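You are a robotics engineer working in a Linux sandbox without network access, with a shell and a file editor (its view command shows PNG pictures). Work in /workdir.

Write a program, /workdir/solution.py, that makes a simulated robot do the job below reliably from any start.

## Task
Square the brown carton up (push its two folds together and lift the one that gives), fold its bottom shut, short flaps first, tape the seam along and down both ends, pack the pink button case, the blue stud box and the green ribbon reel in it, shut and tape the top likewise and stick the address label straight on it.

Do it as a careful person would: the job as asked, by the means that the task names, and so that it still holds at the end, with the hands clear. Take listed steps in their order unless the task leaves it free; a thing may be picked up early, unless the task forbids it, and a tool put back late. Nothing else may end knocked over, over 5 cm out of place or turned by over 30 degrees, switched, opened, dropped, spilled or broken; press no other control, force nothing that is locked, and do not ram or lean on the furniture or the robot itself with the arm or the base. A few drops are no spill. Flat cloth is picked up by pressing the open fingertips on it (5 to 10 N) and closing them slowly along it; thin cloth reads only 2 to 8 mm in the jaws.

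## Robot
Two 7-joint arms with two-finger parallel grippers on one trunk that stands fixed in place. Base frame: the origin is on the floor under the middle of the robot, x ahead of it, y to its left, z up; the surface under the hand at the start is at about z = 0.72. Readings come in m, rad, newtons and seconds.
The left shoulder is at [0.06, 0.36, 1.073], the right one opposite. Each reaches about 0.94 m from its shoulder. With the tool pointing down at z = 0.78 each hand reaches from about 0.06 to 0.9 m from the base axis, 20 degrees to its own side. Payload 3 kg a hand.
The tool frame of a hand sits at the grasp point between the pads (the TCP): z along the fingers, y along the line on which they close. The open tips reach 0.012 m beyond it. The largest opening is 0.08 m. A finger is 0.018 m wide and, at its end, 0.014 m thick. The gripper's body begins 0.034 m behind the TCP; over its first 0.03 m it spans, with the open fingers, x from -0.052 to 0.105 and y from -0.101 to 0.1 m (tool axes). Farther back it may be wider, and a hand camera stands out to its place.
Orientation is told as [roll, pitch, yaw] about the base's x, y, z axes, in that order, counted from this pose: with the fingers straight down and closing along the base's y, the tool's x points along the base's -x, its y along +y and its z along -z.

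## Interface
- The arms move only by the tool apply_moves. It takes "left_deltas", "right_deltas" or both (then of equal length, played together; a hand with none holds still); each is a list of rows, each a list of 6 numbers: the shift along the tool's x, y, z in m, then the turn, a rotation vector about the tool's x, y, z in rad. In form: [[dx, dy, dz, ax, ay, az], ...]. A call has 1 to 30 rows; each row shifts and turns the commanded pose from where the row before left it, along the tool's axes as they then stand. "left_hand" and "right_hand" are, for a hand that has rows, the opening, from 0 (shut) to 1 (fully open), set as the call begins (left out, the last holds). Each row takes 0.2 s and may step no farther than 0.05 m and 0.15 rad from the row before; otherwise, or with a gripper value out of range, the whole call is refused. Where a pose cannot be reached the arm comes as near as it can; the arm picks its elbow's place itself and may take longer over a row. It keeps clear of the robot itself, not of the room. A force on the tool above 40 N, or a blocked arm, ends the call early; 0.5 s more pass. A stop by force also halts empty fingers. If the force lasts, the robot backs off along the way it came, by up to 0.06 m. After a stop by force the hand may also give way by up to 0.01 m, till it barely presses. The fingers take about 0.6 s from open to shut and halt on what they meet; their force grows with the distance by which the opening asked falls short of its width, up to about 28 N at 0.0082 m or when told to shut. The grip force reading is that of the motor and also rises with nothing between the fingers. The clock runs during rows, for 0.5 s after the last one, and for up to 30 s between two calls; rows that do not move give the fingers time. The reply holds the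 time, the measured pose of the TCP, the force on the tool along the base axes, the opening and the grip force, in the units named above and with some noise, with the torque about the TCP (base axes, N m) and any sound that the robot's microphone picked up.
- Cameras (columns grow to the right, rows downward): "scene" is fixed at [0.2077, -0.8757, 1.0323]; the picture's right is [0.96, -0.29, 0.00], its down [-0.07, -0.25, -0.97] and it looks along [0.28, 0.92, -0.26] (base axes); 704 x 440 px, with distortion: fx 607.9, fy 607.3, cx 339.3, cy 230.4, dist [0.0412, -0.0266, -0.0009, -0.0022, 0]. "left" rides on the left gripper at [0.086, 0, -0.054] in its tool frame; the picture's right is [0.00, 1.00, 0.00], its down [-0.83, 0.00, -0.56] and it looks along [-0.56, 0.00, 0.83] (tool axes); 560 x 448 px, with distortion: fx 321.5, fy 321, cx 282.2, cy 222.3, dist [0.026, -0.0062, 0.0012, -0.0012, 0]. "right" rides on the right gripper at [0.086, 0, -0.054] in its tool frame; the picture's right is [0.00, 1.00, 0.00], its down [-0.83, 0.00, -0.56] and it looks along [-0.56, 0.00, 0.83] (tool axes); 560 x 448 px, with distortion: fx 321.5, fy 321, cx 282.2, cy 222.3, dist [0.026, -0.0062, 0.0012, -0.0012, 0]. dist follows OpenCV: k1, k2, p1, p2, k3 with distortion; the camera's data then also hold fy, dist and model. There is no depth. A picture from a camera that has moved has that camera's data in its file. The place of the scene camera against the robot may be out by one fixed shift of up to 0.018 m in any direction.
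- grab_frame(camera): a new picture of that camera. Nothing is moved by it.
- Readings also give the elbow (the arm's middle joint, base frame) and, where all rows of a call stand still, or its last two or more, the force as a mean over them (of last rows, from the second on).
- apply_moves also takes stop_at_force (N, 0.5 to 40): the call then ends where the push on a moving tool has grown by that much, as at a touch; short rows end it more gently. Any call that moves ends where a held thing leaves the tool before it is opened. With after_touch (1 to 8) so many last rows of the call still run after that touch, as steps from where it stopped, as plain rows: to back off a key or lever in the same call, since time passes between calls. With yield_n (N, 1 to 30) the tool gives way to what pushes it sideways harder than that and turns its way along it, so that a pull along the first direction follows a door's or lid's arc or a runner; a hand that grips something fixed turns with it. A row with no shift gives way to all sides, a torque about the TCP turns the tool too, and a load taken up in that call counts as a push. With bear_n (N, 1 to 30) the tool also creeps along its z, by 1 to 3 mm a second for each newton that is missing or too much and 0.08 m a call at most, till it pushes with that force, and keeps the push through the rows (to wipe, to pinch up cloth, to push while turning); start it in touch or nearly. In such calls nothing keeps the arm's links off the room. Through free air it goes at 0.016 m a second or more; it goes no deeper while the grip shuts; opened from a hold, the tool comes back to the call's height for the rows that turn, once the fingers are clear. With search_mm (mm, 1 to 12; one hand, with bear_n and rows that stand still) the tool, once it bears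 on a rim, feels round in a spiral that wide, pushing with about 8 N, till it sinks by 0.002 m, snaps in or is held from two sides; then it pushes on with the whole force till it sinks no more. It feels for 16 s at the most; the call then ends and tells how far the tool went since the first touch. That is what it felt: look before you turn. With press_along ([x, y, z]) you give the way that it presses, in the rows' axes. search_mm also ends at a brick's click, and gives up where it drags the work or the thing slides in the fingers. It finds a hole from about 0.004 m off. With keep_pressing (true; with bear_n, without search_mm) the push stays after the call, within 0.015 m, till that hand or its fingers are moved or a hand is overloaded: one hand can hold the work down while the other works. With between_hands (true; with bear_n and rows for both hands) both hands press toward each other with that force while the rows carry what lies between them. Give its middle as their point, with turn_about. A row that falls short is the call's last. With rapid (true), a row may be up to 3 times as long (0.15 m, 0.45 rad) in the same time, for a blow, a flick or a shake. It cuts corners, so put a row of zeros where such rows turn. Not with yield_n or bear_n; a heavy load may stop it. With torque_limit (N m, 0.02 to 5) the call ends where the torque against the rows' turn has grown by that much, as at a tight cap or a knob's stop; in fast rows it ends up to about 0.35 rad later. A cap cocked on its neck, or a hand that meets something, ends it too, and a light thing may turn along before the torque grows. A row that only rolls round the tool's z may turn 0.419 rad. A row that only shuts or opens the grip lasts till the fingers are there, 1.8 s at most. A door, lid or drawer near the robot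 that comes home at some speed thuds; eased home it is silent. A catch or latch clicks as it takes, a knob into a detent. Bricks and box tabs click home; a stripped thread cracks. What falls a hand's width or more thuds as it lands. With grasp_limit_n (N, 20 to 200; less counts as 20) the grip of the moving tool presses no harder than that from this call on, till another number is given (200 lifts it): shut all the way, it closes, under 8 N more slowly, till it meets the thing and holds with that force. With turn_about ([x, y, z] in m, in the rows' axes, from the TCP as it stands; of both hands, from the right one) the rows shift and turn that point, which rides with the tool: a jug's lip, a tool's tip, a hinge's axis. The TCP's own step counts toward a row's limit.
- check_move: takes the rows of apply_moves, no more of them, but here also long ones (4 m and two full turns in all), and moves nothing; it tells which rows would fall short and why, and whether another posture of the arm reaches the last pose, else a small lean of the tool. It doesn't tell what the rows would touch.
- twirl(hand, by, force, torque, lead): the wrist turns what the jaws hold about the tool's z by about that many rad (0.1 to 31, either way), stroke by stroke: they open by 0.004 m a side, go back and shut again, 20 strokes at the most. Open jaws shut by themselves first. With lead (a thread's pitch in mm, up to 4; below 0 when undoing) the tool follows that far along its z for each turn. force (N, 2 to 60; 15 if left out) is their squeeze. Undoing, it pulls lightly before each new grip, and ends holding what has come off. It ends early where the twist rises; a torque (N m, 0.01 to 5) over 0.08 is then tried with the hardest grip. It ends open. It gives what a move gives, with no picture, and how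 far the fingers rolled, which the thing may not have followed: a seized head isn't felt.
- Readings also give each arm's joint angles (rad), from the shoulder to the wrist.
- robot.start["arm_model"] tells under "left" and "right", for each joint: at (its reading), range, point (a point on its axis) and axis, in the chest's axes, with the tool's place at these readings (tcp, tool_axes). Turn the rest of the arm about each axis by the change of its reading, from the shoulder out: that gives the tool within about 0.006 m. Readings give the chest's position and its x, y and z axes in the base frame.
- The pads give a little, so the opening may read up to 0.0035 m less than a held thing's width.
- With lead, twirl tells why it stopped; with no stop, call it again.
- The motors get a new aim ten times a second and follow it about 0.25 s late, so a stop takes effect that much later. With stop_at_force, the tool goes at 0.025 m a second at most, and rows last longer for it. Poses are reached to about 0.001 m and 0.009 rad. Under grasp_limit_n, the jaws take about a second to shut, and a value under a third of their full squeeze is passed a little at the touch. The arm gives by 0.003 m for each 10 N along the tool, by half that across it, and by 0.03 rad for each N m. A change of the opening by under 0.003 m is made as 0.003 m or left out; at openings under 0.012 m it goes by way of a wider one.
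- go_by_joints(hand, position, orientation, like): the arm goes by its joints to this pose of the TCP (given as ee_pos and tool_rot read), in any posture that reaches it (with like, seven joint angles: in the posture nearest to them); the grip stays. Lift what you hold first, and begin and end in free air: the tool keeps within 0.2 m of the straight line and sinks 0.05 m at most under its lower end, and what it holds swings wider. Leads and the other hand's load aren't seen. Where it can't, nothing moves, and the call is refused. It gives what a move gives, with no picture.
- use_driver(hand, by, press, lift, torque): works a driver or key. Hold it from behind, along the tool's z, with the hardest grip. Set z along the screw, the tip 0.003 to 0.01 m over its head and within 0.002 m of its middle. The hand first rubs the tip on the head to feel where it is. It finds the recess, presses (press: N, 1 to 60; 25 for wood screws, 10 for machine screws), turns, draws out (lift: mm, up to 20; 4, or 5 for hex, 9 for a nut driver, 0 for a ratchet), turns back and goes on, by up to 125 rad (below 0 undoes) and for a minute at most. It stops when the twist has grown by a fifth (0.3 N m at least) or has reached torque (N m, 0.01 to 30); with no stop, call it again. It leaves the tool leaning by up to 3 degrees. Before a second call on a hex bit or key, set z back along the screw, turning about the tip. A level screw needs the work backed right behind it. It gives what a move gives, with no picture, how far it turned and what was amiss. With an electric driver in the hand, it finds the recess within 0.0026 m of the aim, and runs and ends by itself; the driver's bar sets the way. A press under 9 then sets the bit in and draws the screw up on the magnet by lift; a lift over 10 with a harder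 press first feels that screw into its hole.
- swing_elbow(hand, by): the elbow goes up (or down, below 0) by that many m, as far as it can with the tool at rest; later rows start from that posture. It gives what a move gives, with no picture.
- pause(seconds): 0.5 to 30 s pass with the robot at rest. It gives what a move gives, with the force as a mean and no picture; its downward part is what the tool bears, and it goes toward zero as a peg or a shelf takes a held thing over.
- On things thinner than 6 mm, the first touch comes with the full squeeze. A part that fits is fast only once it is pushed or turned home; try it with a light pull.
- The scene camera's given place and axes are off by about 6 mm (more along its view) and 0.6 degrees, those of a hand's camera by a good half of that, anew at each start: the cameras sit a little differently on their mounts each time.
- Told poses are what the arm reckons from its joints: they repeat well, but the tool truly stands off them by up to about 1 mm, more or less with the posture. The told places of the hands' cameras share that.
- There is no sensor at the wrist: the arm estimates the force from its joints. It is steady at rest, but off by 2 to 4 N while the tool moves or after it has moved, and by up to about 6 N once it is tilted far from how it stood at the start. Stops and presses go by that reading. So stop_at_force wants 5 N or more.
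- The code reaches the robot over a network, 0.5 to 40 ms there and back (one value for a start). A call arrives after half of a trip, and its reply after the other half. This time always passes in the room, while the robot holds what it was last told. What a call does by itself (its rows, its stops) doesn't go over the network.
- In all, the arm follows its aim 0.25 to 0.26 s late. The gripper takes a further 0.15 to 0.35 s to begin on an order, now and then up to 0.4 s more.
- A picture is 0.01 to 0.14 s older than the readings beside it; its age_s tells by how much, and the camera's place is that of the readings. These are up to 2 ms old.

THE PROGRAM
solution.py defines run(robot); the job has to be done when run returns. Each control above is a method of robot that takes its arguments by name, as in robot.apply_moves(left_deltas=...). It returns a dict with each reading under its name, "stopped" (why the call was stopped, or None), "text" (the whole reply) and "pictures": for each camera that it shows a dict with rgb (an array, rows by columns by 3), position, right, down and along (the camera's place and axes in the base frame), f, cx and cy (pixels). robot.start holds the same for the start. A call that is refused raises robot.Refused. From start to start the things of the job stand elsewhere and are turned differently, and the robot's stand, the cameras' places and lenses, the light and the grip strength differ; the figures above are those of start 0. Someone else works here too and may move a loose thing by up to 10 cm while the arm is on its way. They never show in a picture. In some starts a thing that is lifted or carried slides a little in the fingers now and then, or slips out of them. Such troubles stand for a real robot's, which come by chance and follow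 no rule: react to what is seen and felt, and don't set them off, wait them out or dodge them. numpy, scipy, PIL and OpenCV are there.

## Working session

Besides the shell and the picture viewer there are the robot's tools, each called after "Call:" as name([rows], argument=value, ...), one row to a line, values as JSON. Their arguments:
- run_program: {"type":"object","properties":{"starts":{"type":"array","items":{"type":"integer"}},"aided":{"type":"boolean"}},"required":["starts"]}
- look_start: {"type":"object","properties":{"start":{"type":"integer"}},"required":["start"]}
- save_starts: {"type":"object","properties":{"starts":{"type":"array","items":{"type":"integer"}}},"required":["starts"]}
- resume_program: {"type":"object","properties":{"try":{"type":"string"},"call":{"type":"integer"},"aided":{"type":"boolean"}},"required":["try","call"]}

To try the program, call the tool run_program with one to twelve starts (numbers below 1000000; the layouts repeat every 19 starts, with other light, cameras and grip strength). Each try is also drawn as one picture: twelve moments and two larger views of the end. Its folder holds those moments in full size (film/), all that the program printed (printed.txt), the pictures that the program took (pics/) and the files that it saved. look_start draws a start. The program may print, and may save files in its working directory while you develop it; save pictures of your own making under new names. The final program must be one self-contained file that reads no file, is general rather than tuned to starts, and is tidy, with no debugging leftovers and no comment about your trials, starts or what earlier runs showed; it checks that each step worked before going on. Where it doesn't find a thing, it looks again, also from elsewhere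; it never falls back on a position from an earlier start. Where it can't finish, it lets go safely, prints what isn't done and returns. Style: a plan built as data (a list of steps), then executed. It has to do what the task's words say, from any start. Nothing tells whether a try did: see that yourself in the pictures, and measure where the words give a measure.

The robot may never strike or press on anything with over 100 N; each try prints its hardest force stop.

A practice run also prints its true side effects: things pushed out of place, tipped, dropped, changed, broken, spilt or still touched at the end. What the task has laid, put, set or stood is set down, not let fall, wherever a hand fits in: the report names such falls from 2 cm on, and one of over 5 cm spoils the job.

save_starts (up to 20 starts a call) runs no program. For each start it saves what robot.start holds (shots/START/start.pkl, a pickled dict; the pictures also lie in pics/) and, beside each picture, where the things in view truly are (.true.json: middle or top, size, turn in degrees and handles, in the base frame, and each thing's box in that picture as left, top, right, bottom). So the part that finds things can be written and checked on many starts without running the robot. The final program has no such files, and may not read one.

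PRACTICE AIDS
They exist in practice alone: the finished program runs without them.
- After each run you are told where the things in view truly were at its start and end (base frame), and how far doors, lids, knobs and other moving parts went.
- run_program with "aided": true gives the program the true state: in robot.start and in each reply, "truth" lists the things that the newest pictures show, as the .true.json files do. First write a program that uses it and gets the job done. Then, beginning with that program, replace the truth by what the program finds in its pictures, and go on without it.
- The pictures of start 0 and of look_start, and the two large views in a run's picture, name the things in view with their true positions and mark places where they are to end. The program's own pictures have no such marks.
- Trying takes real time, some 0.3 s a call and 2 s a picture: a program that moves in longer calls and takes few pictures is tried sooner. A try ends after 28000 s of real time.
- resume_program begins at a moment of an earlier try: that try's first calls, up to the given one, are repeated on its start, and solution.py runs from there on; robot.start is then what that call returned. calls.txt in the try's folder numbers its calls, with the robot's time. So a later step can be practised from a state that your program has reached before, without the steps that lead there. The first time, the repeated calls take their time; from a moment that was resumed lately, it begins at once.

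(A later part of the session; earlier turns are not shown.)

```bash
cd /workdir; cat src/f_motions.py
```

```text
# ---------------------------------------------------------------- motions; each function gives its variants, the best first

SQUEEZE = 0.0055
PALM_LEANS = (12, 16, 6)
SQUARED = shift(y=-0.045)
OVER_THE_TOP = (108, 115, 122, 130)
REEL_PITCH = 10
AT_CARTON = ("carton",)


def drag_motions(start, end):
    """Both hands press on the flat carton and slide it over the table."""
    for ahead, lean in ((0, 0), (0.03, 0), (0.06, 0), (0.06, 15)):
        def press(frame, lift=0.0):
            return {"left": pointing(frame @ shift(0, 0.05, 0.006 + lift), -90),
                    "right": pointing(frame @ shift(ahead, -0.2, 0.009 + lift) @ turn(X, lean), -90)}

        yield Motion([Leg([press(start, 0.12), press(start, 0.02)], gap=0.048), Leg([press(start)], 0.003),
                      Leg([press(blend(start, end, part)) for part in np.linspace(0.2, 1, 5)], 0.008),
                      Leg([press(end, 0.12)])], AT_CARTON)


def fold_finger(flat, angle, reach, lean):
    """The right fingertips' edge at the fold that gives, when its wall has been turned up by the angle."""
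    along = RIGHT_FOLD + SHORT_WALL + np.interp(angle, (66, 100), (0, SQUARED[1, 3])) - reach * cos(angle)
    return {"right": pointing(flat @ shift(0, along, BOARD + reach * sin(angle)) @ turn(X, lean), -90, FINGER_HALF_WIDTH)}


def square_motions(flat):
    """The folds are pushed together; the right one gives and is lifted over the top, so that it springs back square.

    The left hand stays till the right one presses from above; the wall that rises against it shifts the carton.
    """
    def left(along, height, lean=5):
        return {"left": pointing(flat @ shift(0, LEFT_FOLD + along, height) @ turn(X, -lean), -90, -FINGER_HALF_WIDTH)}

    def right(angle, reach, lean=20, lift=0.0):
        return fold_finger(raised(flat, lift), angle, reach, lean)

    yield Motion([
        Leg([left(0.01, height) | right(0, 0.151, 14, height) for height in (0.13, 0.02)], gap=0.048),
        Leg([left(0.01, 0.004) | right(0, 0.151, 14, 0.0035)], 0.004),
        Leg([left(-0.005, 0.0035) | right(0, 0.135, 14, 0.003)], CREEP),
        Leg([left(-0.005, 0.0035) | right(5, 0.135, 16), left(-0.004, 0.0035) | right(10, 0.136, 18),
             left(-0.002, 0.004, 6) | right(20, 0.139), left(0, 0.0045, 8) | right(30, 0.14)], 0.004),
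        Leg([left(0, 0.006, 9) | right(42, 0.1405), left(-0.002, 0.009, 11) | right(55, 0.141),
             left(-0.003, 0.0125, 12) | right(66, 0.1415)], 0.006),
        Leg([right(80, 0.143), right(90, 0.144), right(102, 0.144)], 0.003), Leg([right(102, 0.137)], CREEP),
        Leg([left(0.012, 0.0125, 12)], 0.004), Leg([left(0.03, 0.12, 12), left(0.08, 0.22, 12)]),
        *(Leg([right(angle, 0.1375, 20 - (angle - 100) / 3)], 0.006) for angle in OVER_THE_TOP),
        Leg([right(125, 0.16, 12), right(100, 0.165), right(100, 0.25)], 0.012)], AT_CARTON)


def palms(body, point, spin, depth, lean):
    """Both hands' fingertips on the short walls of a body; the wrists lean that far toward the spin from its z."""
    result = {}
    for hand in HANDS:
        wall = body @ shift(point[0], SIDE[hand] * HALF_LENGTH, point[1]) @ turn(Y, spin - 90) @ turn(X, 90 * SIDE[hand])
        result[hand] = wall @ shift(FINGER_HALF_WIDTH, 0, depth) @ turn(Y, -lean) @ fingertip(FINGER_HALF_WIDTH)
    return result


def squeezed_carry(bodies, point, spin, lean, gap):
    """Takes a body between both hands at its first pose and sets it down at its last; the second leg is the squeeze."""
    def at(body, depth):
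        return palms(body, point, spin, depth, lean)

    first, last = bodies[0], bodies[-1]
    return Motion([Leg([at(raised(first, 0.09), -0.032), at(first, -0.028)], gap=gap),
                   Leg([at(first, -0.012), at(first, SQUEEZE)], 0.003),
                   Leg([at(body, SQUEEZE) for body in bodies[1:-1]], 0.01),
                   Leg([at(last, SQUEEZE), at(last, -0.008)], 0.004),
                   Leg([at(last, -0.022), at(raised(last, 0.1), -0.03)])], AT_CARTON)


def quarter_turn(start, end, half_x, half_z, lift):
    """Poses of a body's middle while it is tipped away from the robot, just clear of the table."""
    def at(angle, above):
        return raised(blend(start, end, angle / 90), above + half_z * cos(angle) + half_x * sin(angle)) @ turn(Y, angle)

    return [at(0, 0)] + [at(angle, lift) for angle in range(0, 91, 10)] + [at(90, 0)]


def stand_motions(start, end):
    """The lying tube is stood on its top flaps."""
    bodies = quarter_turn(start, end, HALF_TUBE, HALF_WIDTH, 0.012)
    return (squeezed_carry(bodies, (-0.025, height), spin, lean, 0.04)
            for lean in PALM_LEANS for height, spin in ((0.029, -25), (0.032, -33), (0.035, -40)))


def lay_motions(start, end):
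    """The carton, taped bottom up, is laid on its side with its open end toward the robot."""
    bodies = quarter_turn(start, end, HALF_WIDTH, (BOTTOM_UP + BOARD / 2) / 2, 0.012)
    return (squeezed_carry(bodies, (-0.05, 0.056), spin, lean, 0.014) for lean in PALM_LEANS for spin in (-75, -85, -65))


def raise_motions(start, end):
    """One hand pinches the upper flap of the lying carton and turns it upright."""
    half = (BOTTOM_UP + BOARD / 2) / 2
    bodies = quarter_turn(start, end, half, HALF_WIDTH, 0.02)
    for slant, spin, hand in itertools.product((30, 15, 45, 0), (90, -90), HANDS):
        grip = shift(0.016 - half, 0, HALF_WIDTH - BOARD / 2) @ turn(Z, -SIDE[hand] * slant) @ turn(Y, 90) @ turn(Z, spin)
        first, last = bodies[0] @ grip, raised(bodies[-1] @ grip, 0.006)
        yield Motion([Leg([{hand: raised(first, 0.03) @ shift(z=-0.07)}, {hand: first @ shift(z=-0.045)}], gap=0.034),
                      Leg([{hand: first}], 0.01), Leg([{hand: first}], gap=0, hold=1),
                      Leg([{hand: body @ grip} for body in bodies[1:-1]], 0.012), Leg([{hand: last}], 0.004),
                      Leg([{hand: last}], gap=0.03, hold=1), Leg([{hand: last @ shift(z=-0.08)}])], AT_CARTON, hand)


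def turned(frame, heading):
    return place(*frame[:3, 3], yaw_of(heading))


def push_motions(carton, goal):
    """The standing carton is slid and turned between the fingertips, which keep clear of short flaps that stand up."""
    bodies = [blend(carton.frame, goal, part) for part in np.linspace(0, 1, 6)]
    leans = (62,) if np.min(carton.short) > 60 else (25, 12)
    return (squeezed_carry(bodies, (0, carton.rim - 0.04), spin, lean, 0.06) for lean in leans for spin in (25, 0, 40))


def tuck_motions(carton):
    """Both short flaps are folded in, well past square, and held there."""
    def at(inward, height):
        return {hand: pointing(hinge(carton, 90 * SIDE[hand]) @ shift(-inward, 0, height), -90 * SIDE[hand], 0, -0.055 * SIDE[hand])
                for hand in HANDS}

    arc = [at(reach * sin(angle), reach * cos(angle)) for angle, reach in ((0, .05), (20, .048), (40, .045), (60, .04), (75, .037))]
    deepest = at(0.024, -0.033) if carton.rim == BOTTOM_UP else at(0.029, -0.028)
    yield Motion([Leg([at(-0.025, 0.11), at(-0.025, 0.05)], gap=FULL_GAP),
                  Leg(arc + [at(0.035, 0), at(0.033, -0.018), deepest], 0.007, hold=8),
                  Leg([at(0.035, -0.015), at(0.04, 0), at(0.04, 0.04), at(0.02, 0.11)], 0.015)], AT_CARTON)


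def long_flap_motions(carton, face, leans, entry, fold, hold, leave):
    """Each hand folds a long flap, from outside (face 1) or inside (-1), through (angle, reach, off) stations."""
    for lean, sides, far_spin in itertools.product(leans, ((180, 0), (0, 180)), (0, 180)):
        def at(angle, reach, off, lift=0.0):
            result = {}
            for hand, side in zip(HANDS, sides):
                axes = turn(Y, lean + max(angle, 0) / 10) @ turn(Z, side or far_spin)
                corner = FINGER_HALF_WIDTH * np.clip(8 * face * vec(cos(angle), 0, sin(angle)) @ axes[:3, 0], -1, 1)
                point = raised(hinge(carton, side), lift) @ on_flap(angle, reach, face * (off + BOARD / 2))
                result[hand] = pointing(point @ axes, 0, corner)
            return result

        yield Motion([Leg([at(*entry[0], lift=0.05)] + [at(*station) for station in entry], gap=0.048),
                      Leg([at(*station) for station in fold], 0.01, hold=hold),
                      Leg([at(*station) for station in leave], 0.015)], AT_CARTON)


def close_motions(carton):
    """The long flaps are folded down onto the short ones and held there."""
    first = min(np.min(carton.long), 10) - 2
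    fold = [(angle, 0.05 - max(angle, 0) / 18000, 0) for angle in np.linspace(first, 90, 9)] + [(90, 0.045, -0.003)]
    return long_flap_motions(carton, 1, (39, 33), [(first, 0.075, 0.022), (first, 0.055, 0.014)], fold, 9,
                             [(70, 0.045, 0), (50, 0.045, 0), (30, 0.05, 0), (20, 0.1, 0.01)])


def spread_motions(carton):
    """The long flaps are folded outward, so that a hand can reach down between them."""
    return long_flap_motions(carton, -1, (36, 29), [(0, 0.09, 0.02), (0, 0.055, 0.02)],
                             [(angle, 0.052, 0) for angle in range(0, -106, -15)], 4,
                             [(-90, 0.055, 0), (-60, 0.06, 0.003), (-30, 0.09, 0.008), (-20, 0.13, 0.008)])


def ways_to_take(name):
    """Grips counted from the middle of one of the goods, with the fingers' play, the thing's spin and the hand.

    A box is taken aslant near one end: under an upright hand, its other end then reaches down to the carton's floor.
    """
    half = GOODS[name]
    grips = [pointing(shift(0.014 - half[0], 0, half[2] - 0.014) @ turn(Y, -pitch)) for pitch in (24, 12, 0)]
    if name == REEL:
        grips = [pointing(shift(z=half[2] - 0.016) @ turn(Y, pitch)) for pitch in (REEL_PITCH, 0, 22)]
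    return itertools.product(grips, (0.01, 0.005), range(0, 360, 30 if name == REEL else 180), HANDS)


def take_legs(name, hand, tool, play):
    return [Leg([{hand: raised(tool, 0.13)}, {hand: raised(tool, 0.035)}], gap=2 * GOODS[name][1] + 2 * play),
            Leg([{hand: tool}], 0.008), Leg([{hand: tool}], gap=0, hold=1)]


def pick_motions(name, frame):
    """Takes one of the goods for packing; the note names the hand and the grip."""
    for grip, play, spin, hand in ways_to_take(name):
        tool = frame @ turn(Z, spin) @ grip
        yield Motion(take_legs(name, hand, tool, play) + [Leg([{hand: raised(tool, 0.15)}])], (name,), (hand, grip))


def transfer_motions(name, start, end, lift):
    """Carries one of the goods to another place on the table, no higher than the lift."""
    for grip, play, spin, hand in ways_to_take(name):
        tools = [blend(start, end, part) @ turn(Z, spin) @ grip for part in np.linspace(0, 1, 5)]
        last = raised(tools[-1], 0.002)
        yield Motion(take_legs(name, hand, tools[0], play) + [
            Leg([{hand: raised(tool, lift)} for tool in tools] + [{hand: raised(last, 0.012)}]), Leg([{hand: last}], 0.005),
            Leg([{hand: last}], gap=2 * GOODS[name][1] + 0.012, hold=1), Leg([{hand: raised(last, 0.13)}])], (name,), hand)


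def slide_motions(name, start, end):
    """Presses the fingertips on one of the goods and slides it, where they find no room beside it."""
    for lean, spin, hand in itertools.product((0, -25, 25), range(0, 360, 45), HANDS):
        def at(part, height):
            top = blend(start, end, part) @ shift(z=GOODS[name][2] + height) @ turn(Z, spin)
            return {hand: pointing(top @ turn(Y, lean), 0, -FINGER_HALF_WIDTH * np.sign(lean))}

        yield Motion([Leg([at(0, 0.12), at(0, 0.012)], gap=0.02), Leg([at(0, -0.004)], CREEP),
                      Leg([at(part, -0.004) for part in np.linspace(0.25, 1, 4)], 0.004), Leg([at(1, 0.12)])], (name,))


def pack_motions(name, carton, ends, hand, grip):
    """Lowers a box to one of the carton's ends, or the reel onto the boxes, between the short flaps' ways; the note names the end."""
    half = GOODS[name]
    corners = carry(pointing(np.eye(4)) @ np.linalg.inv(grip), list(itertools.product(*zip(-half, half))))
    along = max(HALF_LENGTH - BOARD - 0.002 - corners[:, 0].max(), 0.016)
    entry, inside, pitch = (0.008, 0.001, REEL_PITCH) if name == REEL else (max(along - 0.012, 0.018), along, 0)
    for end in ends:
        def at(offset, height):
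            return {hand: pointing(carton.frame @ turn(Z, 90 * end) @ shift(offset, 0, height) @ turn(Y, pitch))}

        yield Motion([Leg([at(entry, 0.24), at(entry, 0.1)], 0.015), Leg([at(entry, 0.072), at(inside, 0.066), at(inside, 0.06)], 0.005),
                      Leg([at(inside, 0.06)], gap=2 * half[1] + 0.012, hold=1), Leg([at(inside, 0.1), at(entry, 0.22)], 0.015)],
                     AT_CARTON, end)


def put_back_motions(hand, tool, gap, work):
    last = {hand: raised(tool, 0.001)}
    for height in (0.15, 0.08):
        high = {hand: raised(tool, height)}
        yield Motion([Leg([high, {hand: raised(tool, 0.02)}]), Leg([last], 0.004), Leg([last], gap=gap, hold=1), Leg([high])], (work,))


def gun_motions(gun, gap):
    """Goes down to the gun's handle, takes or lets go of it, and rises again."""
    def at(height, ahead=0.0):
        return {"right": raised(gun @ shift(ahead) @ GUN_GRIP, height)}

    for ahead in (0, 0.06):
        yield Motion([Leg([at(0.2, ahead), at(0.08)], gap=None if gap else 0.05), Leg([at(0.02)]), Leg([at(0)], 0.003),
                      Leg([at(0)], gap=gap, hold=1), Leg([at(0.08), at(0.2, ahead)])], ("gun", "table"), ("right", GUN_GRIP))


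ROLLER = 0.012
ON_WALL = HALF_LENGTH + ROLLER
BY_WALL = ON_WALL + 0.003
TAIL = 0.044
TACK = [(ON_WALL + 0.015, 0.04, 96), (ON_WALL + 0.01, -0.02, 101), (BY_WALL, -TAIL - 0.002, 106), (BY_WALL, -0.014, 106)]
CLIMB = [(BY_WALL, 0.008, 100), (ON_WALL - 0.005, 0.016, 96), (0.1, 0.016, 95), (0.1, 0.009, 95), (0.08, 0.009, 85)]
ALONG = [(0.06, 0.009, 65), (0.03, 0.008, 50), (-0.09, 0.008, 38)]
DESCEND = [(-0.1, 0.008, 31), (-HALF_LENGTH, 0.009, 25), (-0.116, 0.008, 22), (-0.1215, 0.002, 22), (-BY_WALL, -0.012, 22), (-BY_WALL, -TAIL, 22)]
TILT = [(-BY_WALL, -TAIL, slope) for slope in (30, 38)]
CUT = [(0.003 - ON_WALL, -TAIL, slope) for slope in (46, 50, 54, 58)]
LEAVE = [(-0.13, -0.04, 54), (-0.125, 0.02, 56), (-0.03, 0.1, 60)]


def roller_poses(carton, grip, stations):
    """Stations are (place along the seam, height over the lid, slope of the gun) of the roller."""
    return [{"right": lid(carton) @ shift(0, along, height) @ turn(Z, 90) @ turn(Y, slope) @ turn(X, 90) @ grip}
            for along, height, slope in stations]


def holder(carton, along, heading, lean, height):
    """The left hand with a finger on either long flap, beside the tape."""
    point = lid(carton) @ shift(0, along, height) @ turn(Z, heading) @ turn(Y, lean)
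    return {"left": pointing(point, 180, FINGER_HALF_WIDTH)}


def gun_look_motions(carton):
    """The left hand's camera looks at the gun's handle, across the fingers that hold it, where the tape begins."""
    first, *onward = (each["right"] for each in roller_poses(carton, GUN_GRIP, TACK + CLIMB + ALONG + DESCEND + TILT + CUT))
    handle = carry(first @ np.linalg.inv(GUN_GRIP), (-0.23, 0.033, 0))
    for tilt, heading in itertools.product((80, 65), (-90, -75, -105, -60)):
        yield Motion([Leg([{"left": viewpoint(handle, 0.3, tilt, yaw_of(carton.frame) + heading), "right": first}])],
                     AT_CARTON, None, {"right": onward})


def tape_start_motions(carton, grip):
    """The left hand holds the flaps shut while the gun goes to two places on the near end, and from there up onto the lid."""
    onward = {"right": [each["right"] for each in roller_poses(carton, grip, ALONG + DESCEND + TILT + CUT + LEAVE)]}
    tack, climb = roller_poses(carton, grip, TACK), roller_poses(carton, grip, CLIMB)
    for heading, lean in ((225, 25), (215, 20), (215, 28), (210, 35)):
        def hold(height):
            return holder(carton, -0.05, heading, lean, height)

        yield Motion([Leg([hold(0.08) | tack[0]]), Leg([hold(0.08), hold(0.01)], 0.015, FULL_GAP), Leg([hold(-0.005)], 0.005),
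                      Leg(tack[1:-1], 0.012), Leg(tack[-1:], 0.008), Leg(climb[:-1], 0.006), Leg(climb[-1:], 0.004),
                      Leg([hold(0.03), {"left": shift(-0.02, 0.03) @ hold(0.08)["left"]}], 0.015)], AT_CARTON, None, onward)


def tape_end_motions(carton, grip):
    """The left hand holds the carton from behind the gun while the tape is drawn down the far end and cut."""
    for heading, lean in ((90, 30), (90, 40), (105, 25), (75, 35)):
        def hold(height):
            return holder(carton, 0.06, heading, lean, height)

        yield Motion([Leg([hold(0.08) | roller_poses(carton, grip, ALONG)[-1]]), Leg([hold(0.08), hold(0.01)], 0.015, FULL_GAP),
                      Leg([hold(-0.005)], 0.005), Leg(roller_poses(carton, grip, DESCEND), 0.005), Leg(roller_poses(carton, grip, TILT), 0.01),
                      *(Leg([each], 0.004) for each in roller_poses(carton, grip, CUT)),
                      Leg(roller_poses(carton, grip, LEAVE[:2]), 0.01), Leg([hold(0.03), {"left": shift(0, 0.05) @ hold(0.1)["left"]}]),
                      Leg(roller_poses(carton, grip, LEAVE[2:]))], AT_CARTON)


def dab_legs(carton, grip, station, depth):
    """A quick push of the roller on an end wall, and back; under a slow one the gun would give in the fingers."""
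    along, height, slope = station
    return [Leg([each]) for each in roller_poses(carton, grip, [(np.sign(along) * (ON_WALL - depth), height, slope), station])]


def label_grip(spin):
    return shift(0.016 - LABEL_HALF[0], 0, 0.005) @ turn(Y, 135) @ turn(Z, spin) @ fingertip()


def peel_motions(label):
    """Pinches the end of the label that juts out of the feeder and peels it off; the note is the hand's spin."""
    for spin in (90, -90):
        def at(ahead, lift, back=0.0):
            return {"left": label @ shift(ahead, 0, lift) @ label_grip(spin) @ shift(z=-back)}

        yield Motion([Leg([at(0, 0.03, 0.05), at(0, 0, 0.03)], gap=0.036), Leg([at(0, 0)], 0.006), Leg([at(0, 0)], gap=0, hold=1),
                      Leg([at(0.002, 0.02), at(0.008, 0.05), at(0.02, 0.12)], 0.005)], ("feeder", "table"), spin)


def stick_motions(carton, spin):
    """Trails the hanging label onto the lid, along the seam, and lets go; the note is where it then lies."""
    hanging = 2 * LABEL_HALF[0] - 0.016
    for aside, heading in itertools.product((-0.025, 0.025), (-90, 90)):
        target = lid(carton) @ shift(aside) @ turn(Z, heading)

        def at(height, back=0.0):
            along = LABEL_HALF[0] - math.sqrt(hanging ** 2 - min(height, 0.08) ** 2) - back
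            return {"left": target @ shift(along, 0, height) @ turn(Y, 135) @ turn(Z, spin) @ fingertip()}

        yield Motion([Leg([at(0.16), at(0.09)], 0.015), Leg([at(height) for height in (0.08, 0.07, 0.055, 0.04, 0.025, 0.012)], 0.005),
                      Leg([at(0.017)], gap=0.012, hold=1), Leg([at(0.017, 0.04)], 0.004),
                      Leg([{"left": raised(at(0.017, 0.05)["left"], 0.08)}])], AT_CARTON, target)


def press_motions(label):
    """Dabs the label down all over with the fingertips."""
    for spin, hand in itertools.product((0, 180), HANDS):
        def at(along, height):
            return {hand: pointing(label @ shift(along, 0, height), spin)}

        dabs = [at(along, height) for along in (0, 0.023, 0.046, -0.023, -0.046) for height in (0.008, -0.003, -0.003, 0.008)]
        yield Motion([Leg([at(0, 0.08), at(0, 0.02)], gap=0.03), Leg(dabs, 0.005), Leg([at(0, 0.1)])], AT_CARTON)


def look_motions(target, distance, views):
    """Views are {hand: (tilt, heading)} of cameras that look at the target."""
    for view in views:
        yield Motion([Leg([{hand: viewpoint(target, distance, *angles) for hand, angles in view.items()}], gap=FULL_GAP)])
```

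```bash
cd /workdir; cat src/b_arm.py | sed -n 1,175p; cat /tmp/r.py | head -40
```

```text
# ---------------------------------------------------------------- model of the arms

LINKS = [(0, 0, 0), (0, 0, -1), (0, 0.316, 1), (0.0825, 0, 1), (-0.0825, 0.384, -1), (0, 0, 1), (0.088, 0, 1)]
FLANGE_TO_TCP = 0.207
JOINT_LOW = vec(-2.862, -1.728, -2.862, 0.105, -2.862, -0.576, -3.648)
JOINT_HIGH = vec(2.862, 1.728, 2.862, 3.037, 2.862, 3.124, 2.077)
RIGHT_LINKS = [np.array(balls) for balls in (
    [(0, -.07, 0, .06), (0, -.02, 0, .06), (0, 0, -.12, .06), (0, 0, -.18, .062), (0, 0, -.26, .08)],
    [(0, 0, .02, .06), (0, 0, .07, .06), (0, -.07, .03, .055), (0, -.12, 0, .058), (0, -.17, 0, .058)],
    [(0, 0, -.06, .055), (0, 0, -.1, .058), (.04, .03, -.035, .055), (.0825, .06, 0, .053), (.0825, .02, 0, .053)],
    [(0, 0, .02, .053), (0, 0, .06, .053), (-.04, .035, .03, .055), (-.0825, .105, 0, .058), (-.0825, .06, 0, .055)],
    [(0, 0, -.22, .056), (0, .047, -.18, .05), (0, 0, -.17, .055), (0, .062, -.135, .05), (0, .072, -.09, .048),
     (0, .078, -.05, .049), (0, .045, 0, .05), (0, .08, 0, .052)],
    [(0, 0, 0, .05), (.045, .015, 0, .05), (.088, .05, 0, .056), (.088, -.01, 0, .05)],
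    [(0, 0, .075, .046), (.035, .035, .082, .028), (.048, .048, .085, .022)])]
LINK_BALLS = {"right": RIGHT_LINKS,
              "left": [balls * ((1, 1, -1, 1) if index % 2 else (1, -1, 1, 1)) for index, balls in enumerate(RIGHT_LINKS)]}
BASE_BALLS, UPPER_ARM_BALLS, FOREARM_BALLS, WRIST_BALLS, ARM_BALLS = 5, 15, 26, 32, 35
HAND_BALLS = np.array(
    [(0, y, -.054, .021) for y in np.linspace(-.083, .083, 7)] + [(0, y, -.08, .03) for y in np.linspace(-.072, .072, 5)]
    + [(-.037, y, z, .017) for y in (-.004, .004) for z in (-.06, -.075)]
    + [(x, y, z, .015) for x, z in ((.083, -.07), (.101, -.058)) for y in (-.01, .01)] + [(.055, 0, -.095, .016)])
NOTHING = np.zeros((0, 4))


def joint_signs(hand):
    mirror = -SIDE[hand]
    return vec(mirror, 1, mirror, -1, mirror, -1, mirror), vec(0, 0, 0, 0, 0, math.pi, mirror * math.pi / 4)


def shoulder(hand):
    return vec(0.06, 0.36 * SIDE[hand], 1.073)


def hand_mount(hand):
    return turn(Z, 180 + 45 * SIDE[hand])[:3, :3]


def link_step(index, angles):
    length, offset, twist = LINKS[index]
    tilt = np.array([[1, 0, 0], [0, 0, -twist], [0, twist, 0]]) if twist else np.eye(3)
    spin = np.zeros((len(angles), 3, 3))
    spin[:, 0, 0] = spin[:, 1, 1] = np.cos(angles)
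    spin[:, 1, 0] = np.sin(angles)
    spin[:, 0, 1], spin[:, 2, 2] = -spin[:, 1, 0], 1
    return X * length + tilt[:, 2] * offset, tilt @ spin


def link_frames(hand, joints):
    """Origins and axes of the seven links and the tool, for rows of joint angles."""
    signs, zero = joint_signs(hand)
    angles = np.atleast_2d(joints) * signs + zero
    origin, axes, frames = shoulder(hand)[None], np.eye(3)[None], []
    for index in range(7):
        offset, rotation = link_step(index, angles[:, index])
        origin, axes = origin + axes @ offset + np.zeros((len(angles), 1)), axes @ rotation
        frames.append((origin, axes))
    return frames + [(origin + axes[:, :, 2] * FLANGE_TO_TCP, axes @ hand_mount(hand))]


def tool_pose(hand, joints):
    origin, axes = link_frames(hand, joints)[-1]
    return pose(origin[0], axes[0])


def finger_balls(gap):
    return np.array([(0, side * (gap / 2 + y), z, radius) for side in (-1, 1)
                     for y, z, radius in ((.007, .003, .009), (.014, -.02, .013))])


def finger_cover(gap):
    """Balls that cover the fingers in their own camera's picture."""
    return np.array([(0, side * (gap / 2 + y), z, radius) for side in (-1, 1)
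                     for y, z, radius in ((.007, .004, .011), (.009, -.005, .012), (.015, -.018, .014), (.02, -.03, .017))])


def placed_balls(origins, axes, balls):
    result = np.empty((len(origins), len(balls), 4), np.float32)
    result[..., :3], result[..., 3] = origins[:, None] + balls[:, :3] @ axes.swapaxes(1, 2), balls[:, 3]
    return result


def arm_balls(hand, joints, extra=NOTHING):
    """Balls that enclose the arm, the hand and whatever extra rides with the tool."""
    groups = LINK_BALLS[hand] + [np.vstack([HAND_BALLS, extra])]
    return np.concatenate([placed_balls(*frame, balls) for frame, balls in zip(link_frames(hand, joints), groups)], 1)


def ball_gap(first, second):
    a, b = first[..., :3], second[..., :3]
    squares = (a * a).sum(-1)[..., None] + (b * b).sum(-1)[..., None, :] - 2 * a @ b.swapaxes(-1, -2)
    return ((np.sqrt(np.abs(squares)) - second[..., None, :, 3]).min(-1) - first[..., 3]).min(-1)


def own_gap(balls):
    """How far the wrist, the hand and its load stay from their own arm."""
    gap = ball_gap(balls[..., ARM_BALLS:, :], balls[..., :UPPER_ARM_BALLS, :])
    gap = np.minimum(gap, ball_gap(balls[..., FOREARM_BALLS:ARM_BALLS, :], balls[..., :BASE_BALLS, :]))
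    load = balls[..., ARM_BALLS + len(HAND_BALLS):, :]
    return np.minimum(gap, ball_gap(load, balls[..., :FOREARM_BALLS + 2, :])) if load.shape[-2] else gap


def joint_margin(joints):
    return np.minimum(joints - JOINT_LOW, JOINT_HIGH - joints).min(-1)


def postures(hand, target, margin=0.2, count=120):
    """All joint angles that reach a pose, sampled along the last joint."""
    signs, zero = joint_signs(hand)
    last = np.linspace(JOINT_LOW[6] + margin, JOINT_HIGH[6] - margin, count) * signs[6] + zero[6]
    offset, rotation = link_step(6, last)
    axes6 = target[:3, :3] @ hand_mount(hand).T @ rotation.transpose(0, 2, 1)
    back = shoulder(hand) - (target[:3, 3] - FLANGE_TO_TCP * target[:3, 2] - axes6 @ offset)
    upper, fore, knee = LINKS[2][1], LINKS[4][1], LINKS[3][0]
    a, b = math.hypot(upper, knee), math.hypot(fore, knee)
    found = []
    with np.errstate(invalid="ignore"):
        elbow = np.arccos((a * a + b * b - (back ** 2).sum(1)) / (2 * a * b))
        elbow += math.atan2(upper, knee) + math.atan2(fore, knee) - 2 * math.pi
        across = np.sign(knee - knee * np.cos(elbow) - upper * np.sin(elbow))
        along = knee * np.sin(elbow) - upper * np.cos(elbow) - fore
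        back6 = np.einsum("nji,nj->ni", axes6, back)
        rise = np.arcsin(along / np.hypot(back6[:, 0], back6[:, 1]))
        for bend in (rise, math.pi - rise):
            bend = (bend - np.arctan2(back6[:, 1], back6[:, 0]) + 1) % (2 * math.pi) - 1
            axes5 = axes6 @ link_step(5, bend)[1].transpose(0, 2, 1)
            back5 = np.einsum("nji,nj->ni", axes5, back)
            twist = np.arctan2(-back5[:, 1] * across, back5[:, 0] * across)
            axes3 = axes5 @ link_step(4, twist)[1].transpose(0, 2, 1) @ link_step(3, elbow)[1].transpose(0, 2, 1)
            for s in (1, -1):
                found.append(np.stack([np.arctan2(s * axes3[:, 1, 2], s * axes3[:, 0, 2]), s * np.arccos(axes3[:, 2, 2]),
                                       np.arctan2(s * axes3[:, 2, 1], -s * axes3[:, 2, 0]), elbow, twist, bend, last], 1))
    joints = (np.vstack(found) - zero) * signs
    return joints[joint_margin(joints) > margin]


def joint_step(hand, joints, target):
    """A damped least-motion step toward a pose that spares joints at their limits; gives the joints and the former error."""
    frames = link_frames(hand, joints)
    tcp, axes = frames[-1]
    spins = np.stack([frame[1][:, :, 2] for frame in frames[:7]], 1) * joint_signs(hand)[0][:, None]
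    levers = tcp[:, None] - np.stack([frame[0] for frame in frames[:7]], 1)
    columns = np.concatenate([np.cross(spins, levers), spins], -1)
    error = np.c_[target[:3, 3] - tcp, np.cross(axes.transpose(0, 2, 1), target[:3, :3].T).sum(1) / 2]
    for _ in range(2):
        change = (columns @ np.linalg.solve(columns.transpose(0, 2, 1) @ columns + 2e-5 * np.eye(6), error[..., None]))[..., 0]
        change /= np.maximum(1, np.abs(change).max(1, keepdims=True) / 0.3)
        beyond = (joints + change < JOINT_LOW + 0.03) | (joints + change > JOINT_HIGH - 0.03)
        if not beyond.any():
            break
        columns[beyond] = 0
    return joints + change, np.linalg.norm(error * (1, 1, 1, 0.2, 0.2, 0.2), axis=1)


def follow(hand, joints, path):
    """Joint angles along a path of small steps, as the arm finds them, from each first posture that gets through."""
    ways = np.array(np.atleast_2d(joints), float)[:, None]
    for target in path:
        joints, error = joint_step(hand, ways[:, -1], target)
        for _ in range(4):
            far = error > 0.004
            if far.any():
                joints[far], error[far] = joint_step(hand, joints[far], target)
        ways = np.concatenate([ways, joints[:, None]], 1)[(error <= 0.004) & (joint_margin(joints) > 0)]
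        if not len(ways):
            break
    return ways
exec(open('/workdir/src/off.py').read())
def case(run,n0,n,mk):
    job=job_at(run,n0); rig=job.rig; D=data(run); rig.reading=dict(D['reps'][n]); rig.aim={h:rig.measured(h) for h in HANDS}
    room,goals,m=rig.choose(mk(job))
    print(run,'room',room,explain(rig,m))
    for h in HANDS: print('  ',h,'now',fm(rig.joints(h),2),'goal',fm(goals[h],2), 'tool',fm(tool_pose(h,goals[h])[:3,3]))
    B={h:rig.balls(h,goals[h]) for h in HANDS}; N={h:rig.balls(h) for h in HANDS}
    print('   goal-goal',ball_gap(B['left'],B['right'][0]),'l goal-r now',ball_gap(B['left'],N['right'][0]),'r goal-l now',ball_gap(B['right'],N['left'][0]))
    for h in HANDS: print('   ',h,'clear at goal',box_gap(B[h][:,BASE_BALLS:],rig.boxes()),own_gap(B[h]))
    return job,goals
shut=lambda job: job.where['carton']._replace(short=90,long=90)
case('092_start22',182,190,lambda job: tape_start_motions(shut(job),GUN_GRIP))
case('092_start26',197,205,lambda job: tape_start_motions(shut(job),GUN_GRIP))
case('092_start25',195,203,lambda job: tape_start_motions(shut(job),GUN_GRIP))
case('092_start24',176,176,lambda job: close_motions(job.where['carton']))
```

```bash
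cd /workdir; cat src/y_log.py; sed -n 1,140p src/off.py | cut -c1-200
```

```text
# ======================= development harness
import sys, pickle, glob, re, time, builtins, traceback, io
np.set_printoptions(precision=4, suppress=True, linewidth=160)
_LOG = open("log.txt", "w")
def print(*a):
    _LOG.write(" ".join(str(x) for x in a) + "\n"); _LOG.flush()
    if str(a[0]).startswith(("Could", "Not done", "The carton", "Traceback")): builtins.print(*a)
def fm(v, k=3): return ' '.join('%.*f' % (k, x) for x in np.ravel(v))
class Dev:
    n = 0; loud = False; reps = {}; looks = []; truths = {}; last = {}; L = None; spent = {}
_call, _move, _prepare, _travel, _picture = Rig.call, Rig.move, Rig.prepare, Rig.travel, Rig.picture
def call(self, control, **a):
    t0 = time.time()
    try: rep = _call(self, control, **a); Dev.spent[control] = Dev.spent.get(control, 0) + time.time() - t0
    except Trouble as e: print('   REFUSED', Dev.n, str(e)[18:70], a.get('hand'), a.get('like') and fm(a['like'], 2)); raise
    Dev.n += 1
    Dev.reps[Dev.n] = {k: v for k, v in self.reading.items() if k not in ('pictures', 'arm_model', 'text', 'truth')} | dict(control=control, aim=dict(self.aim))
    if control == 'grab_frame':
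        T = {t['name']: t for t in rep.get('truth', []) or []}; Dev.truths[Dev.n] = T
        for p in rep['pictures'].values(): p['truth'] = T; p['n'] = Dev.n
        for n, t in T.items():
            if 'centre' in t and 'now' not in t:
                o = Dev.last.get(n)
                if o and np.abs(vec(*t['centre']) - o['centre']).max() > 0.004 and ('carton' not in n) and n != 'rubber pad' and not any(len(l) for l in self.load.values()): print('   (%d %s %s %s -> %s %s t%s)' % (Dev.n, n, fm(o['centre']), o['yaw'], fm(t['centre']), t['yaw'], t['tilt']))
                Dev.last[n] = t
    extra = [l for l in rep['text'].split('\n') if l and 'so far' not in l and not re.match(r'(t|left_|right_|chest|left joints|right joints|truth)[^:]*: [-\[\d]', l) and not l.startswith(('stopped', 'taken', 'heard'))]
    if rep.get('stopped') and 'stop_at_force' not in a: print('   STOP', Dev.n, rep['stopped'][:200])
    if control != 'grab_frame' and extra: print('   TEXT', Dev.n, [l[:150] for l in extra])
    heard = [s for s in str(rep.get('heard', '')).replace(' ', '').split(',') if s and s != 'rip']
    if heard: print('   heard', Dev.n, heard)
    return rep
def move(self, paths, *a, **k):
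    n = max(map(len, paths.values()))
    if Dev.loud and PEEK and n > 1 and k.get('step', a[1] if len(a) > 1 else 1) < 0.015:
        for i in range(n): move(self, {h: p[min(i, len(p) - 1):][:1] for h, p in paths.items()}, *a, **k)
        return
    r = _move(self, paths, *a, **k)
    for h in paths:
        e = (self.measured(h) - self.aim[h])[:3, 3] * 1000
        if Dev.loud or np.linalg.norm(e) > 9 or np.linalg.norm(self.force(h)) > 25:
            print(f"   [{Dev.n}] {h[0]} p={fm(self.measured(h)[:3,3])} e={fm(e,1)} F={fm(self.force(h),1)} g={self.gap(h)}" + (f" q={fm(self.joints(h),2)}" if joint_margin(self.joints(h)) < 0.1 else ''))
    if Dev.loud and PEEK and k.get('step', a[1] if len(a) > 1 else 1) < 0.015:
        T = self.picture(PEEK)['truth']; w = [t['now'] if 'back' not in n else 180 - t['now'] for n, t in T.items() if n.endswith('wall')]; c = T.get('brown carton')
        print('      wall', w[:1], c and (fm(c['centre']), c['yaw'], c['tilt']), [fm(t['centre']) for n, t in T.items() if n.endswith('back wall')])
    return r
_choose = Rig.choose
def choose(self, *a, **k):
    r = _choose(self, *a, **k); Dev.room = r[0]; return r
def prepare(self, *a, **k):
    try: return _prepare(self, *a, **k)
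    finally:
        if Dev.room < 0.012 or Dev.loud: print('   room', Dev.n, '%.0f' % (1000 * Dev.room))
def travel(self, hand, route):
    _travel(self, hand, route); d = np.abs(self.joints(hand) - route[-1]).max()
    if d > 0.2: print('   travel', Dev.n, hand, len(route), 'off %.2f' % d)
Rig.call, Rig.move, Rig.prepare, Rig.travel, Rig.choose = call, move, prepare, travel, choose
_view, _recognise, _discover, _tape_shares, _place_inside, _is_gone = Eyes.view, recognise, discover, tape_shares, place_inside, is_gone
def view(self, hand):
    v = _view(self, hand); v.n = Dev.n; return v
def truth_of(name, views, guess):
    T = {}
    for v in views: T.update(Dev.truths.get(v.n, {}))
    try: return t_state(name, T, guess), T
    except Exception: return None, T
def offs(a, b, name=''):
    d = np.linalg.inv(frame_of(a)) @ frame_of(b); return fm(d[:2, 3] * 1000, 0) + ('' if name == REEL else ' %.1f' % yaw_of(d))
_find_fit = find_fit
def find_fit(*a, **k): Dev.fit = _find_fit(*a, **k); return Dev.fit
def recognise(name, views, guess, **k):
    r = _recognise(name, views, guess, **k); f = Dev.fit; s, T = truth_of(name, views, guess); kind = 'confirm' if sys._getframe(1).f_code.co_name == 'approach' else 'find'
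    Dev.looks.append((kind, name, [v.n for v in views], guess, s, f))
    if name == 'held gun' and 'red tape gun' in T: t = T['red tape gun']; print('   gun truth', t['centre'], t['yaw'], t['tilt'], 'fit', fm(carry(f.frame, (-0.1415, 0, -0.0505))))
    bad = s is not None and r[1] is not None and apart(frame_of(s), f.frame, 0 if name == REEL else 0.1) > 0.005
    if kind == 'find' and (r[1] is not None or len(Dev.rivals) < 2) or kind == 'confirm' and not same_place(name, guess, r[1]) or bad:
        print('   %s %d %s s%.2f/%.2f off %s' % (kind, Dev.n, name.split()[0], f.support, f.score, offs(guess, f.frame, name)), fm(f.angles, 0), 'NONE' if r[1] is None else '', ('ERR ' + offs(s, f.frame, name)) if bad else '')
    return r
_dab = Job.dab
def dab(self, *a):
    n = Dev.n; _dab(self, *a)
    if Dev.n - n != 2 or 'rip' not in self.rig.sounds: print('   DAB', Dev.n, fm(a[2]), (Dev.n - n) // 2, self.rig.sounds, self.rig.reading['right_gripper_force'], self.rig.gap('right'))
Job.dab = dab
_identify = Job.identify
def identify(self, guesses): Dev.rivals = guesses; return _identify(self, guesses)
def discover(name, views, table):
    f = _discover(name, views, table); s = None if name == 'leaflet' else truth_of(name, views, f)[0]
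    if f is None or Dev.step or s is not None and apart(s, f, 0 if name == REEL else 0.1) > 0.004: print('   discover', name, None if f is None else fm(f[:2, 3]), '' if s is None or f is None else 'err ' + offs(s, f))
    return f
def tape_shares(*a): r = _tape_shares(*a); print('   tape', Dev.n, fm(r, 2)); return r
def place_inside(*a): r = _place_inside(*a); print('   inside', Dev.n, r and fm(r)); return r
def is_gone(name, *a):
    r = _is_gone(name, *a)
    if r: print('   GONE', Dev.n, name)
    return r
Eyes.view, Job.identify = view, identify
class _P(pickle.Pickler):
    def persistent_id(self, o):
        if isinstance(o, tuple) and hasattr(o, '_fields'): return (type(o).__name__, tuple(o))
        if isinstance(o, Rig): return ('rig', ())
class _U(pickle.Unpickler):
    def persistent_load(self, i): return Dev.rig if i[0] == 'rig' else globals()[i[0]](*i[1])
def dumps(o): f = io.BytesIO(); _P(f).dump(o); return f.getvalue()
def loads(b): return _U(io.BytesIO(b)).load()
def snapshot(job, index):
    return dumps(dict(index=index, job={k: v for k, v in vars(job).items() if k not in ('rig', 'eyes', 'views')}, eyes={k: v for k, v in vars(job.eyes).items() if k != 'rig'},
                      rig={k: getattr(job.rig, k) for k in ('aim', 'load', 'obstacles')}))
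def run(robot):
    job = Job(robot); Dev.rig = job.rig; states = {}; first = 0; t0 = time.time()
    if RESUME:
        here = robot.start['t']
        for f in sorted(glob.glob('/workdir/runs/%s*/states.pkl' % RESUME)):
            old = pickle.load(open(f, 'rb'))
            for n, (t, b) in old.items():
                if abs(t - here) < 0.3 and np.abs(loads(b)['rig']['aim']['left'][:3, 3] - robot.start['left_ee_pos']).max() < 0.02:
                    s = loads(b); first = s['index']; Dev.n = n; vars(job).update(s['job']); vars(job.eyes).update(s['eyes']); vars(job.rig).update(s['rig']); states = {k: v for k, v in old.items() if k < n}
        print('resumed', Dev.n, first)
        if job.gun_rest is None: job.gun_rest = job.where['tape gun']; job.eyes.errors = pickle.load(open('/tmp/off/cal_%s.pkl' % RESUME, 'rb'))
    def logged(index, step):
        def action(job, *a):
            print('== %d @%d t=%.0f (%.0fs) %s' % (index, Dev.n, job.rig.reading['t'], time.time() - t0, step.title))
            if Dev.step != index: states[Dev.n] = (job.rig.reading['t'], snapshot(job, index)); pickle.dump(states, open('states.pkl', 'wb'))
            Dev.step = index; Dev.loud = index in LOUD
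            if index >= STOP: raise SystemExit
            r = step.action(job, *a)
            if index == 0: print('   places', ' | '.join('%s %.0f' % (fm(f[:2, 3]), yaw_of(f)) for f in job.places), 'clutter', [fm(b.frame[:2, 3], 2) + ' ' + fm(b.half[:2], 2) for b in job.rig.obstacles['clutter']])
            if SCENE: job.rig.picture('scene')
            return r
        return step._replace(action=action)
    Dev.step = None
    try:
        if 'experiment' in globals(): experiment(job)
        else: execute(job, [logged(i, s) for i, s in enumerate(PLAN)][first:])
    except SystemExit: pass
    except Exception: print(traceback.format_exc())
    finally:
        print('== end @%d t=%.0f (%.0fs) cpu %.0f' % (Dev.n, job.rig.reading['t'], time.time() - t0, time.process_time()), {k: round(v) for k, v in Dev.spent.items()})
        open('data.pkl', 'wb').write(dumps(dict(reps=Dev.reps, looks=Dev.looks, truths=Dev.truths)))
"""offline helpers: exec(open('/workdir/src/off.py').read())"""
import os, sys, builtins, pickle, glob, time
os.makedirs('/tmp/off', exist_ok=True); os.chdir('/tmp/off')
for f in sorted(glob.glob('/workdir/src/[a-w]_*.py')): exec(compile(open(f).read(), f, 'exec'))
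np.set_printoptions(precision=4, suppress=True, linewidth=160)
def fm(v, k=3): return ' '.join('%.*f' % (k, x) for x in np.ravel(v))
class Fake:
    class Refused(Exception): pass
    def __init__(s, start): s.start = start
def rig_at(run, n):
    d = glob.glob('/workdir/runs/%s*' % run)[0]
    return Rig(Fake(pickle.load(open(d + '/reps.pkl', 'rb'))[n]))
TRUTH = pickle.load(open('/workdir/src/truth19.pkl', 'rb'))
def truth_room(rig, L):
    rig.obstacles['table'] = [Box(shift(L[0] - 0.2, L[1] - 0.6, 0.62), vec(0.29, 1.01, 0.1))]
    rig.obstacles['leaflet'] = leaflet_boxes(shift(L[0] - 0.098, L[1], 0.72))
    rig.obstacles['clutter'] = [Box(shift(L[0] + x, L[1] + y, 0.72), vec(0.022, 0.022, 0.11)) for x, y in ((-0.161, -0.408), (-0.241, -0.45), (-0.161, -0.493))]
def true_frames(T):
    F = lambda n, z, a=0: place(*T[n]['centre'][:2], z, T[n]['yaw'] + a)
    out = {n: F(n, 0.72 + h[2]) for n, h in GOODS.items() if n in T}
    if 'red tape gun' in T: out['gun'] = F('red tape gun', 0.749) @ shift(0.1415, -0.0505)
    if 'address label' in T: out['label'] = F('address label', 0.795, 90)
    if 'brown carton' in T: out['flat'] = F('brown carton', 0.72, 90)
    return out
def fake_rig(st):
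    rig = rig_at('078', 520); T = TRUTH[st]
    for h in HANDS: rig.reading[h + '_joint angles'] = list(REST); rig.aim[h] = tool_pose(h, REST); rig.reading[h + '_finger_gap'] = 0.08
    rig.L = T['leaflet']['centre']; truth_room(rig, rig.L); rig.F = true_frames(T)
    rig.obstacles['gun'] = gun_boxes(rig.F['gun']); rig.obstacles['feeder'] = feeder_boxes(rig.F['label'])
    return rig
def explain(rig, motion, keep=()):
    if motion is None: return 'unreachable'
    room, goals = rig.rate(motion, keep); work = motion.work; paths = paths_of(motion.legs)
    if goals is None: return 'unreachable'
    steps = subdivide({h: p[0] for h, p in paths.items()}, paths, 0.03, 0.14); out = []; B = {}
    for h in paths:
        on = subdivide({h: paths[h][-1]}, {h: motion.onward.get(h, paths[h][-1:])}, 0.03, 0.14)[h]
        q = follow(h, goals.get(h, rig.joints(h)), steps[h] + on)[0]; b = rig.balls(h, q, rig.widest(h, motion)); n = len(b); B[h] = b[:len(steps[h]) + 1]
        for name, boxes in rig.obstacles.items():
            hi = WRIST_BALLS if name in work else ARM_BALLS + len(HAND_BALLS) if (name == 'table' and work) else b.shape[1]
            g = box_gap(b[:, BASE_BALLS:hi, None], boxes); k = np.unravel_index(g.argmin(), g.shape); out.append((g.min(), '%s:%s b%d @%d%%' % (h[0], name, k[1] + BASE_BALLS, 100 * k[0] / n)))
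        g = own_gap(b); out.append((g.min(), '%s:own @%d%%' % (h[0], 100 * g.argmin() / n)))
        mg = joint_margin(q).min(); sw = np.abs(np.diff(q, axis=0)).max(); extra = locals().get('extra', '') + (' [%s m%.2f s%.1f]' % (h[0], mg, sw) if mg < 0.1 or sw > 0.5 else '')
    if len(paths) == 2: g = ball_gap(B['left'], B['right']) - ARMS_APART; out.append((g.min(), 'arms @%d%%' % (100 * g.argmin() / len(g))))
    return '; '.join('%d %s' % (1000 * g, t) for g, t in sorted(out)[:2]) + extra
def ev(rig, boxes, motions, gun=False, **k):
    rig.obstacles['carton'] = boxes; g = rig.obstacles['gun']
    if gun: rig.load['right'] = held(GUN_BALLS, GUN_GRIP); del rig.obstacles['gun']; rig.reading['right_finger_gap'] = 0.022
    r, q, m = rig.choose(motions, **k); rig.last = (m, explain(rig, m) if getattr(rig, 'loud', 0) else '')
    rig.load['right'] = NOTHING; rig.obstacles['gun'] = g; rig.reading['right_finger_gap'] = 0.08
    return r
def sv(rig, c, f, *a, **k): return ev(rig, standing_boxes(c), f(c, *a), **k)
def ogrid(title, xs, ys, fs):
    print(title, '  cols y =', fm(ys, 2))
    for x in xs: print('  x=%.2f ' % x + ' | '.join(' '.join(('%3d' % max(-99, 1000 * r) if r > -0.9 else '  .') for r in (f(x, y) for y in ys)) for f in fs), flush=True)
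class _U(pickle.Unpickler):
    def persistent_load(self, i): return None if i[0] == 'rig' else globals()[i[0]](*i[1])
import io
def loads(b): return _U(io.BytesIO(b)).load()
def data(run): return loads(open(glob.glob('/workdir/runs/%s/data.pkl' % run)[0], 'rb').read())
def job_at(run, n):
    s = loads(pickle.load(open(glob.glob('/workdir/runs/%s/states.pkl' % run)[0], 'rb'))[n][1])
    job = Job.__new__(Job); job.rig = Rig(Fake(data(run)['reps'][n])); vars(job).update(s['job']); vars(job.rig).update(s['rig']); return job
def trace(run, a, b, hands=HANDS, frame=None):
    D = data(run)['reps']
    for n in range(a, b + 1):
        r = D[n]
        if r['control'] == 'grab_frame': continue
        for h in hands:
            aim = D[n + 1]['aim'][h] if n + 1 in D else r['aim'][h]; p = vec(*r[h + '_ee_pos'])
            print(n, r['control'][:5], 't=%.1f' % r['t'], h[0], 'p', fm(p, 4), 'e', fm((p - aim[:3, 3]) * 1000, 1), 'F', fm(r[h + '_wrist_force'], 1), 'g', r[h + '_finger_gap'], 'q', fm(r[h + '_joint 
def pic_files(run):
    """call number -> picture file"""
    d = glob.glob('/workdir/runs/%s' % run)[0]; D = data(run)['reps']
    calls = [n for n in sorted(D) if D[n]['control'] == 'grab_frame']
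    files = sorted((f for f in glob.glob(d + '/pics/*.png') if not os.path.basename(f).startswith('000')), key=lambda f: int(os.path.basename(f).split('_')[0]))
    return dict(zip(calls[::-1], files[::-1]))
def mont(items, cols=3, scale=0.7, out='/tmp/m.png'):
    ims = []
    for it in items:
        label, im = it if isinstance(it, tuple) else (os.path.basename(it), cv2.imread(it))
        im = cv2.resize(im, None, fx=scale, fy=scale, interpolation=cv2.INTER_AREA if scale < 1 else cv2.INTER_CUBIC); cv2.putText(im, str(label), (4, 14), 0, 0.5, (0, 255, 255), 1); ims.append(im)
    h, w = max(i.shape[0] for i in ims), max(i.shape[1] for i in ims); M = np.zeros((h * math.ceil(len(ims) / cols), w * cols, 3), np.uint8)
    for k, im in enumerate(ims): M[k // cols * h:k // cols * h + im.shape[0], k % cols * w:k % cols * w + im.shape[1]] = im
    cv2.imwrite(out, M)
def show(run, calls, **k):
    P = pic_files(run); mont([(n, cv2.imread(P[n])) for n in calls if n in P], **k)
import json
def load_pic(f):
    c = json.load(open(f[:-3] + 'json')); c['rgb'] = cv2.imread(f)[..., ::-1].copy(); c['file'] = f; c['hand'] = f[:-4].split('_')[-1]; return c
def survey_pics(st):
    d = glob.glob('/workdir/runs/07[01]_start%d' % st)[0]
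    return [load_pic(f) for f in sorted(glob.glob(d + '/pics/*.png')) if not os.path.basename(f).startswith('000')]
def view_of(p, rep=None, errors=None):
    h = p['hand']; cam = pose(p['position'], vec(p['right'], p['down'], p['along']).T); tool = cam @ np.linalg.inv(CAMERA_MOUNT)
    f = finger_cover(rep[h + '_finger_gap'] if rep else 0.08); balls = np.c_[carry(tool, f[:, :3]), f[:, 3]]
    if rep: o = OTHER[h]; balls = np.vstack([balls, arm_balls(o, vec(*rep[o + '_joint angles']), finger_balls(rep[o + '_finger_gap']))[0, FOREARM_BALLS:]])
    v = View(p, h, balls)
    if errors: v.frame = v.frame @ errors[h]
    return v
class Run:
    def __init__(s, name):
        s.name = name; s.D = data(name); s.P = pic_files(name); f = '/tmp/off/cal_%s.pkl' % name
        if not os.path.exists(f): pickle.dump(mount_errors([view_of(load_pic(s.P[n]), s.D['reps'][n]) for n in sorted(s.P)[:6]]), open(f, 'wb'))
        s.errors = pickle.load(open(f, 'rb'))
    def views(s, calls): return [view_of(load_pic(s.P[n]), s.D['reps'][n], s.errors) for n in calls]
def overlay(view, wire, frame, angles, k=2, crop=None, gain=1.4):
    im = cv2.resize(np.uint8(np.clip(view.rgb[..., ::-1] * (gain * 0.6 + 0.4 * view.clear[..., None] * gain), 0, 255)), None, fx=k, fy=k, interpolation=cv2.INTER_CUBIC)
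    p, a, seen = wire.visible(frame, angles, [view]); px = view.project(p[seen[0]])[0]
    for q in px:
        if abs(q) < 3000: cv2.circle(im, (int(((q.real + .5) * k - .5) * 8), int(((q.imag + .5) * k - .5) * 8)), 8, (255, 255, 0), -1, cv2.LINE_AA, 3)
    if crop:
        c = ((px.real.max() + px.real.min()) / 2 * k, (px.imag.max() + px.imag.min()) / 2 * k); im = cv2.getRectSubPix(im, (crop, crop), (float(round(c[0])) + .5, float(round(c[1])) + .5))
    return im
def surveyed(run, k=0):
    """a Job after the survey of a run, without the places"""
    f = '/tmp/off/sv_%s_%d.pkl' % (run, k); D = data(run); P = pic_files(run); calls = sorted(P)[9 * k:9 * k + 9]
    job = Job(Fake(D['reps'][calls[-1]]))
    if not os.path.exists(f):
        job.eyes.sweep = lambda **_: [view_of(load_pic(P[n]), D['reps'][n]) for n in calls]
        found = job.eyes.survey(0); pickle.dump((found, {n: [tuple(b) for b in bs] for n, bs in job.rig.obstacles.items()}, job.eyes.table), open(f, 'wb'))
    found, obs, job.eyes.table = pickle.load(open(f, 'rb')); job.rig.obstacles = {n: [Box(*b) for b in bs] for n, bs in obs.items()}
    for n, s in found.items(): job.note(n, s)
    for h in HANDS: job.rig.reading[h + '_joint angles'] = list(REST); job.rig.aim[h] = tool_pose(h, REST)
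    return job
def layout_job(st):
    """a Job after a survey from the pictures of 070/071, with true cones"""
    f = '/tmp/off/lay_%d.pkl' % st
    if not os.path.exists(f):
        P = survey_pics(st); V = [view_of(P[k]) for k in (0, 1, 2, 4, 5, 6)]; E = pickle.load(open('/tmp/off/cal_s%d.pkl' % st, 'rb'))
        for v in V: v.frame = v.frame @ E[v.hand]
        t = table_corner(V); pickle.dump((t, {n: discover(n, V, t) for n in SIGNS}), open(f, 'wb'))
    table, found = pickle.load(open(f, 'rb')); rig = fake_rig(st); job = Job(rig.robot); job.rig = job.eyes.rig = rig; job.eyes.table = table
    rig.obstacles.update(table=table_boxes(table), wall=wall_boxes(table), leaflet=leaflet_boxes(found.pop('leaflet')))
    rig.obstacles['clutter'] += [Box(shift(rig.L[0] + x, rig.L[1] + y, 0.72), vec(0.025, 0.025, 0.012)) for x, y in ((-0.331, -0.412), (-0.326, -0.5), (-0.406, -0.46))]
    for n, s in found.items(): job.note(n, s)
    return job
```

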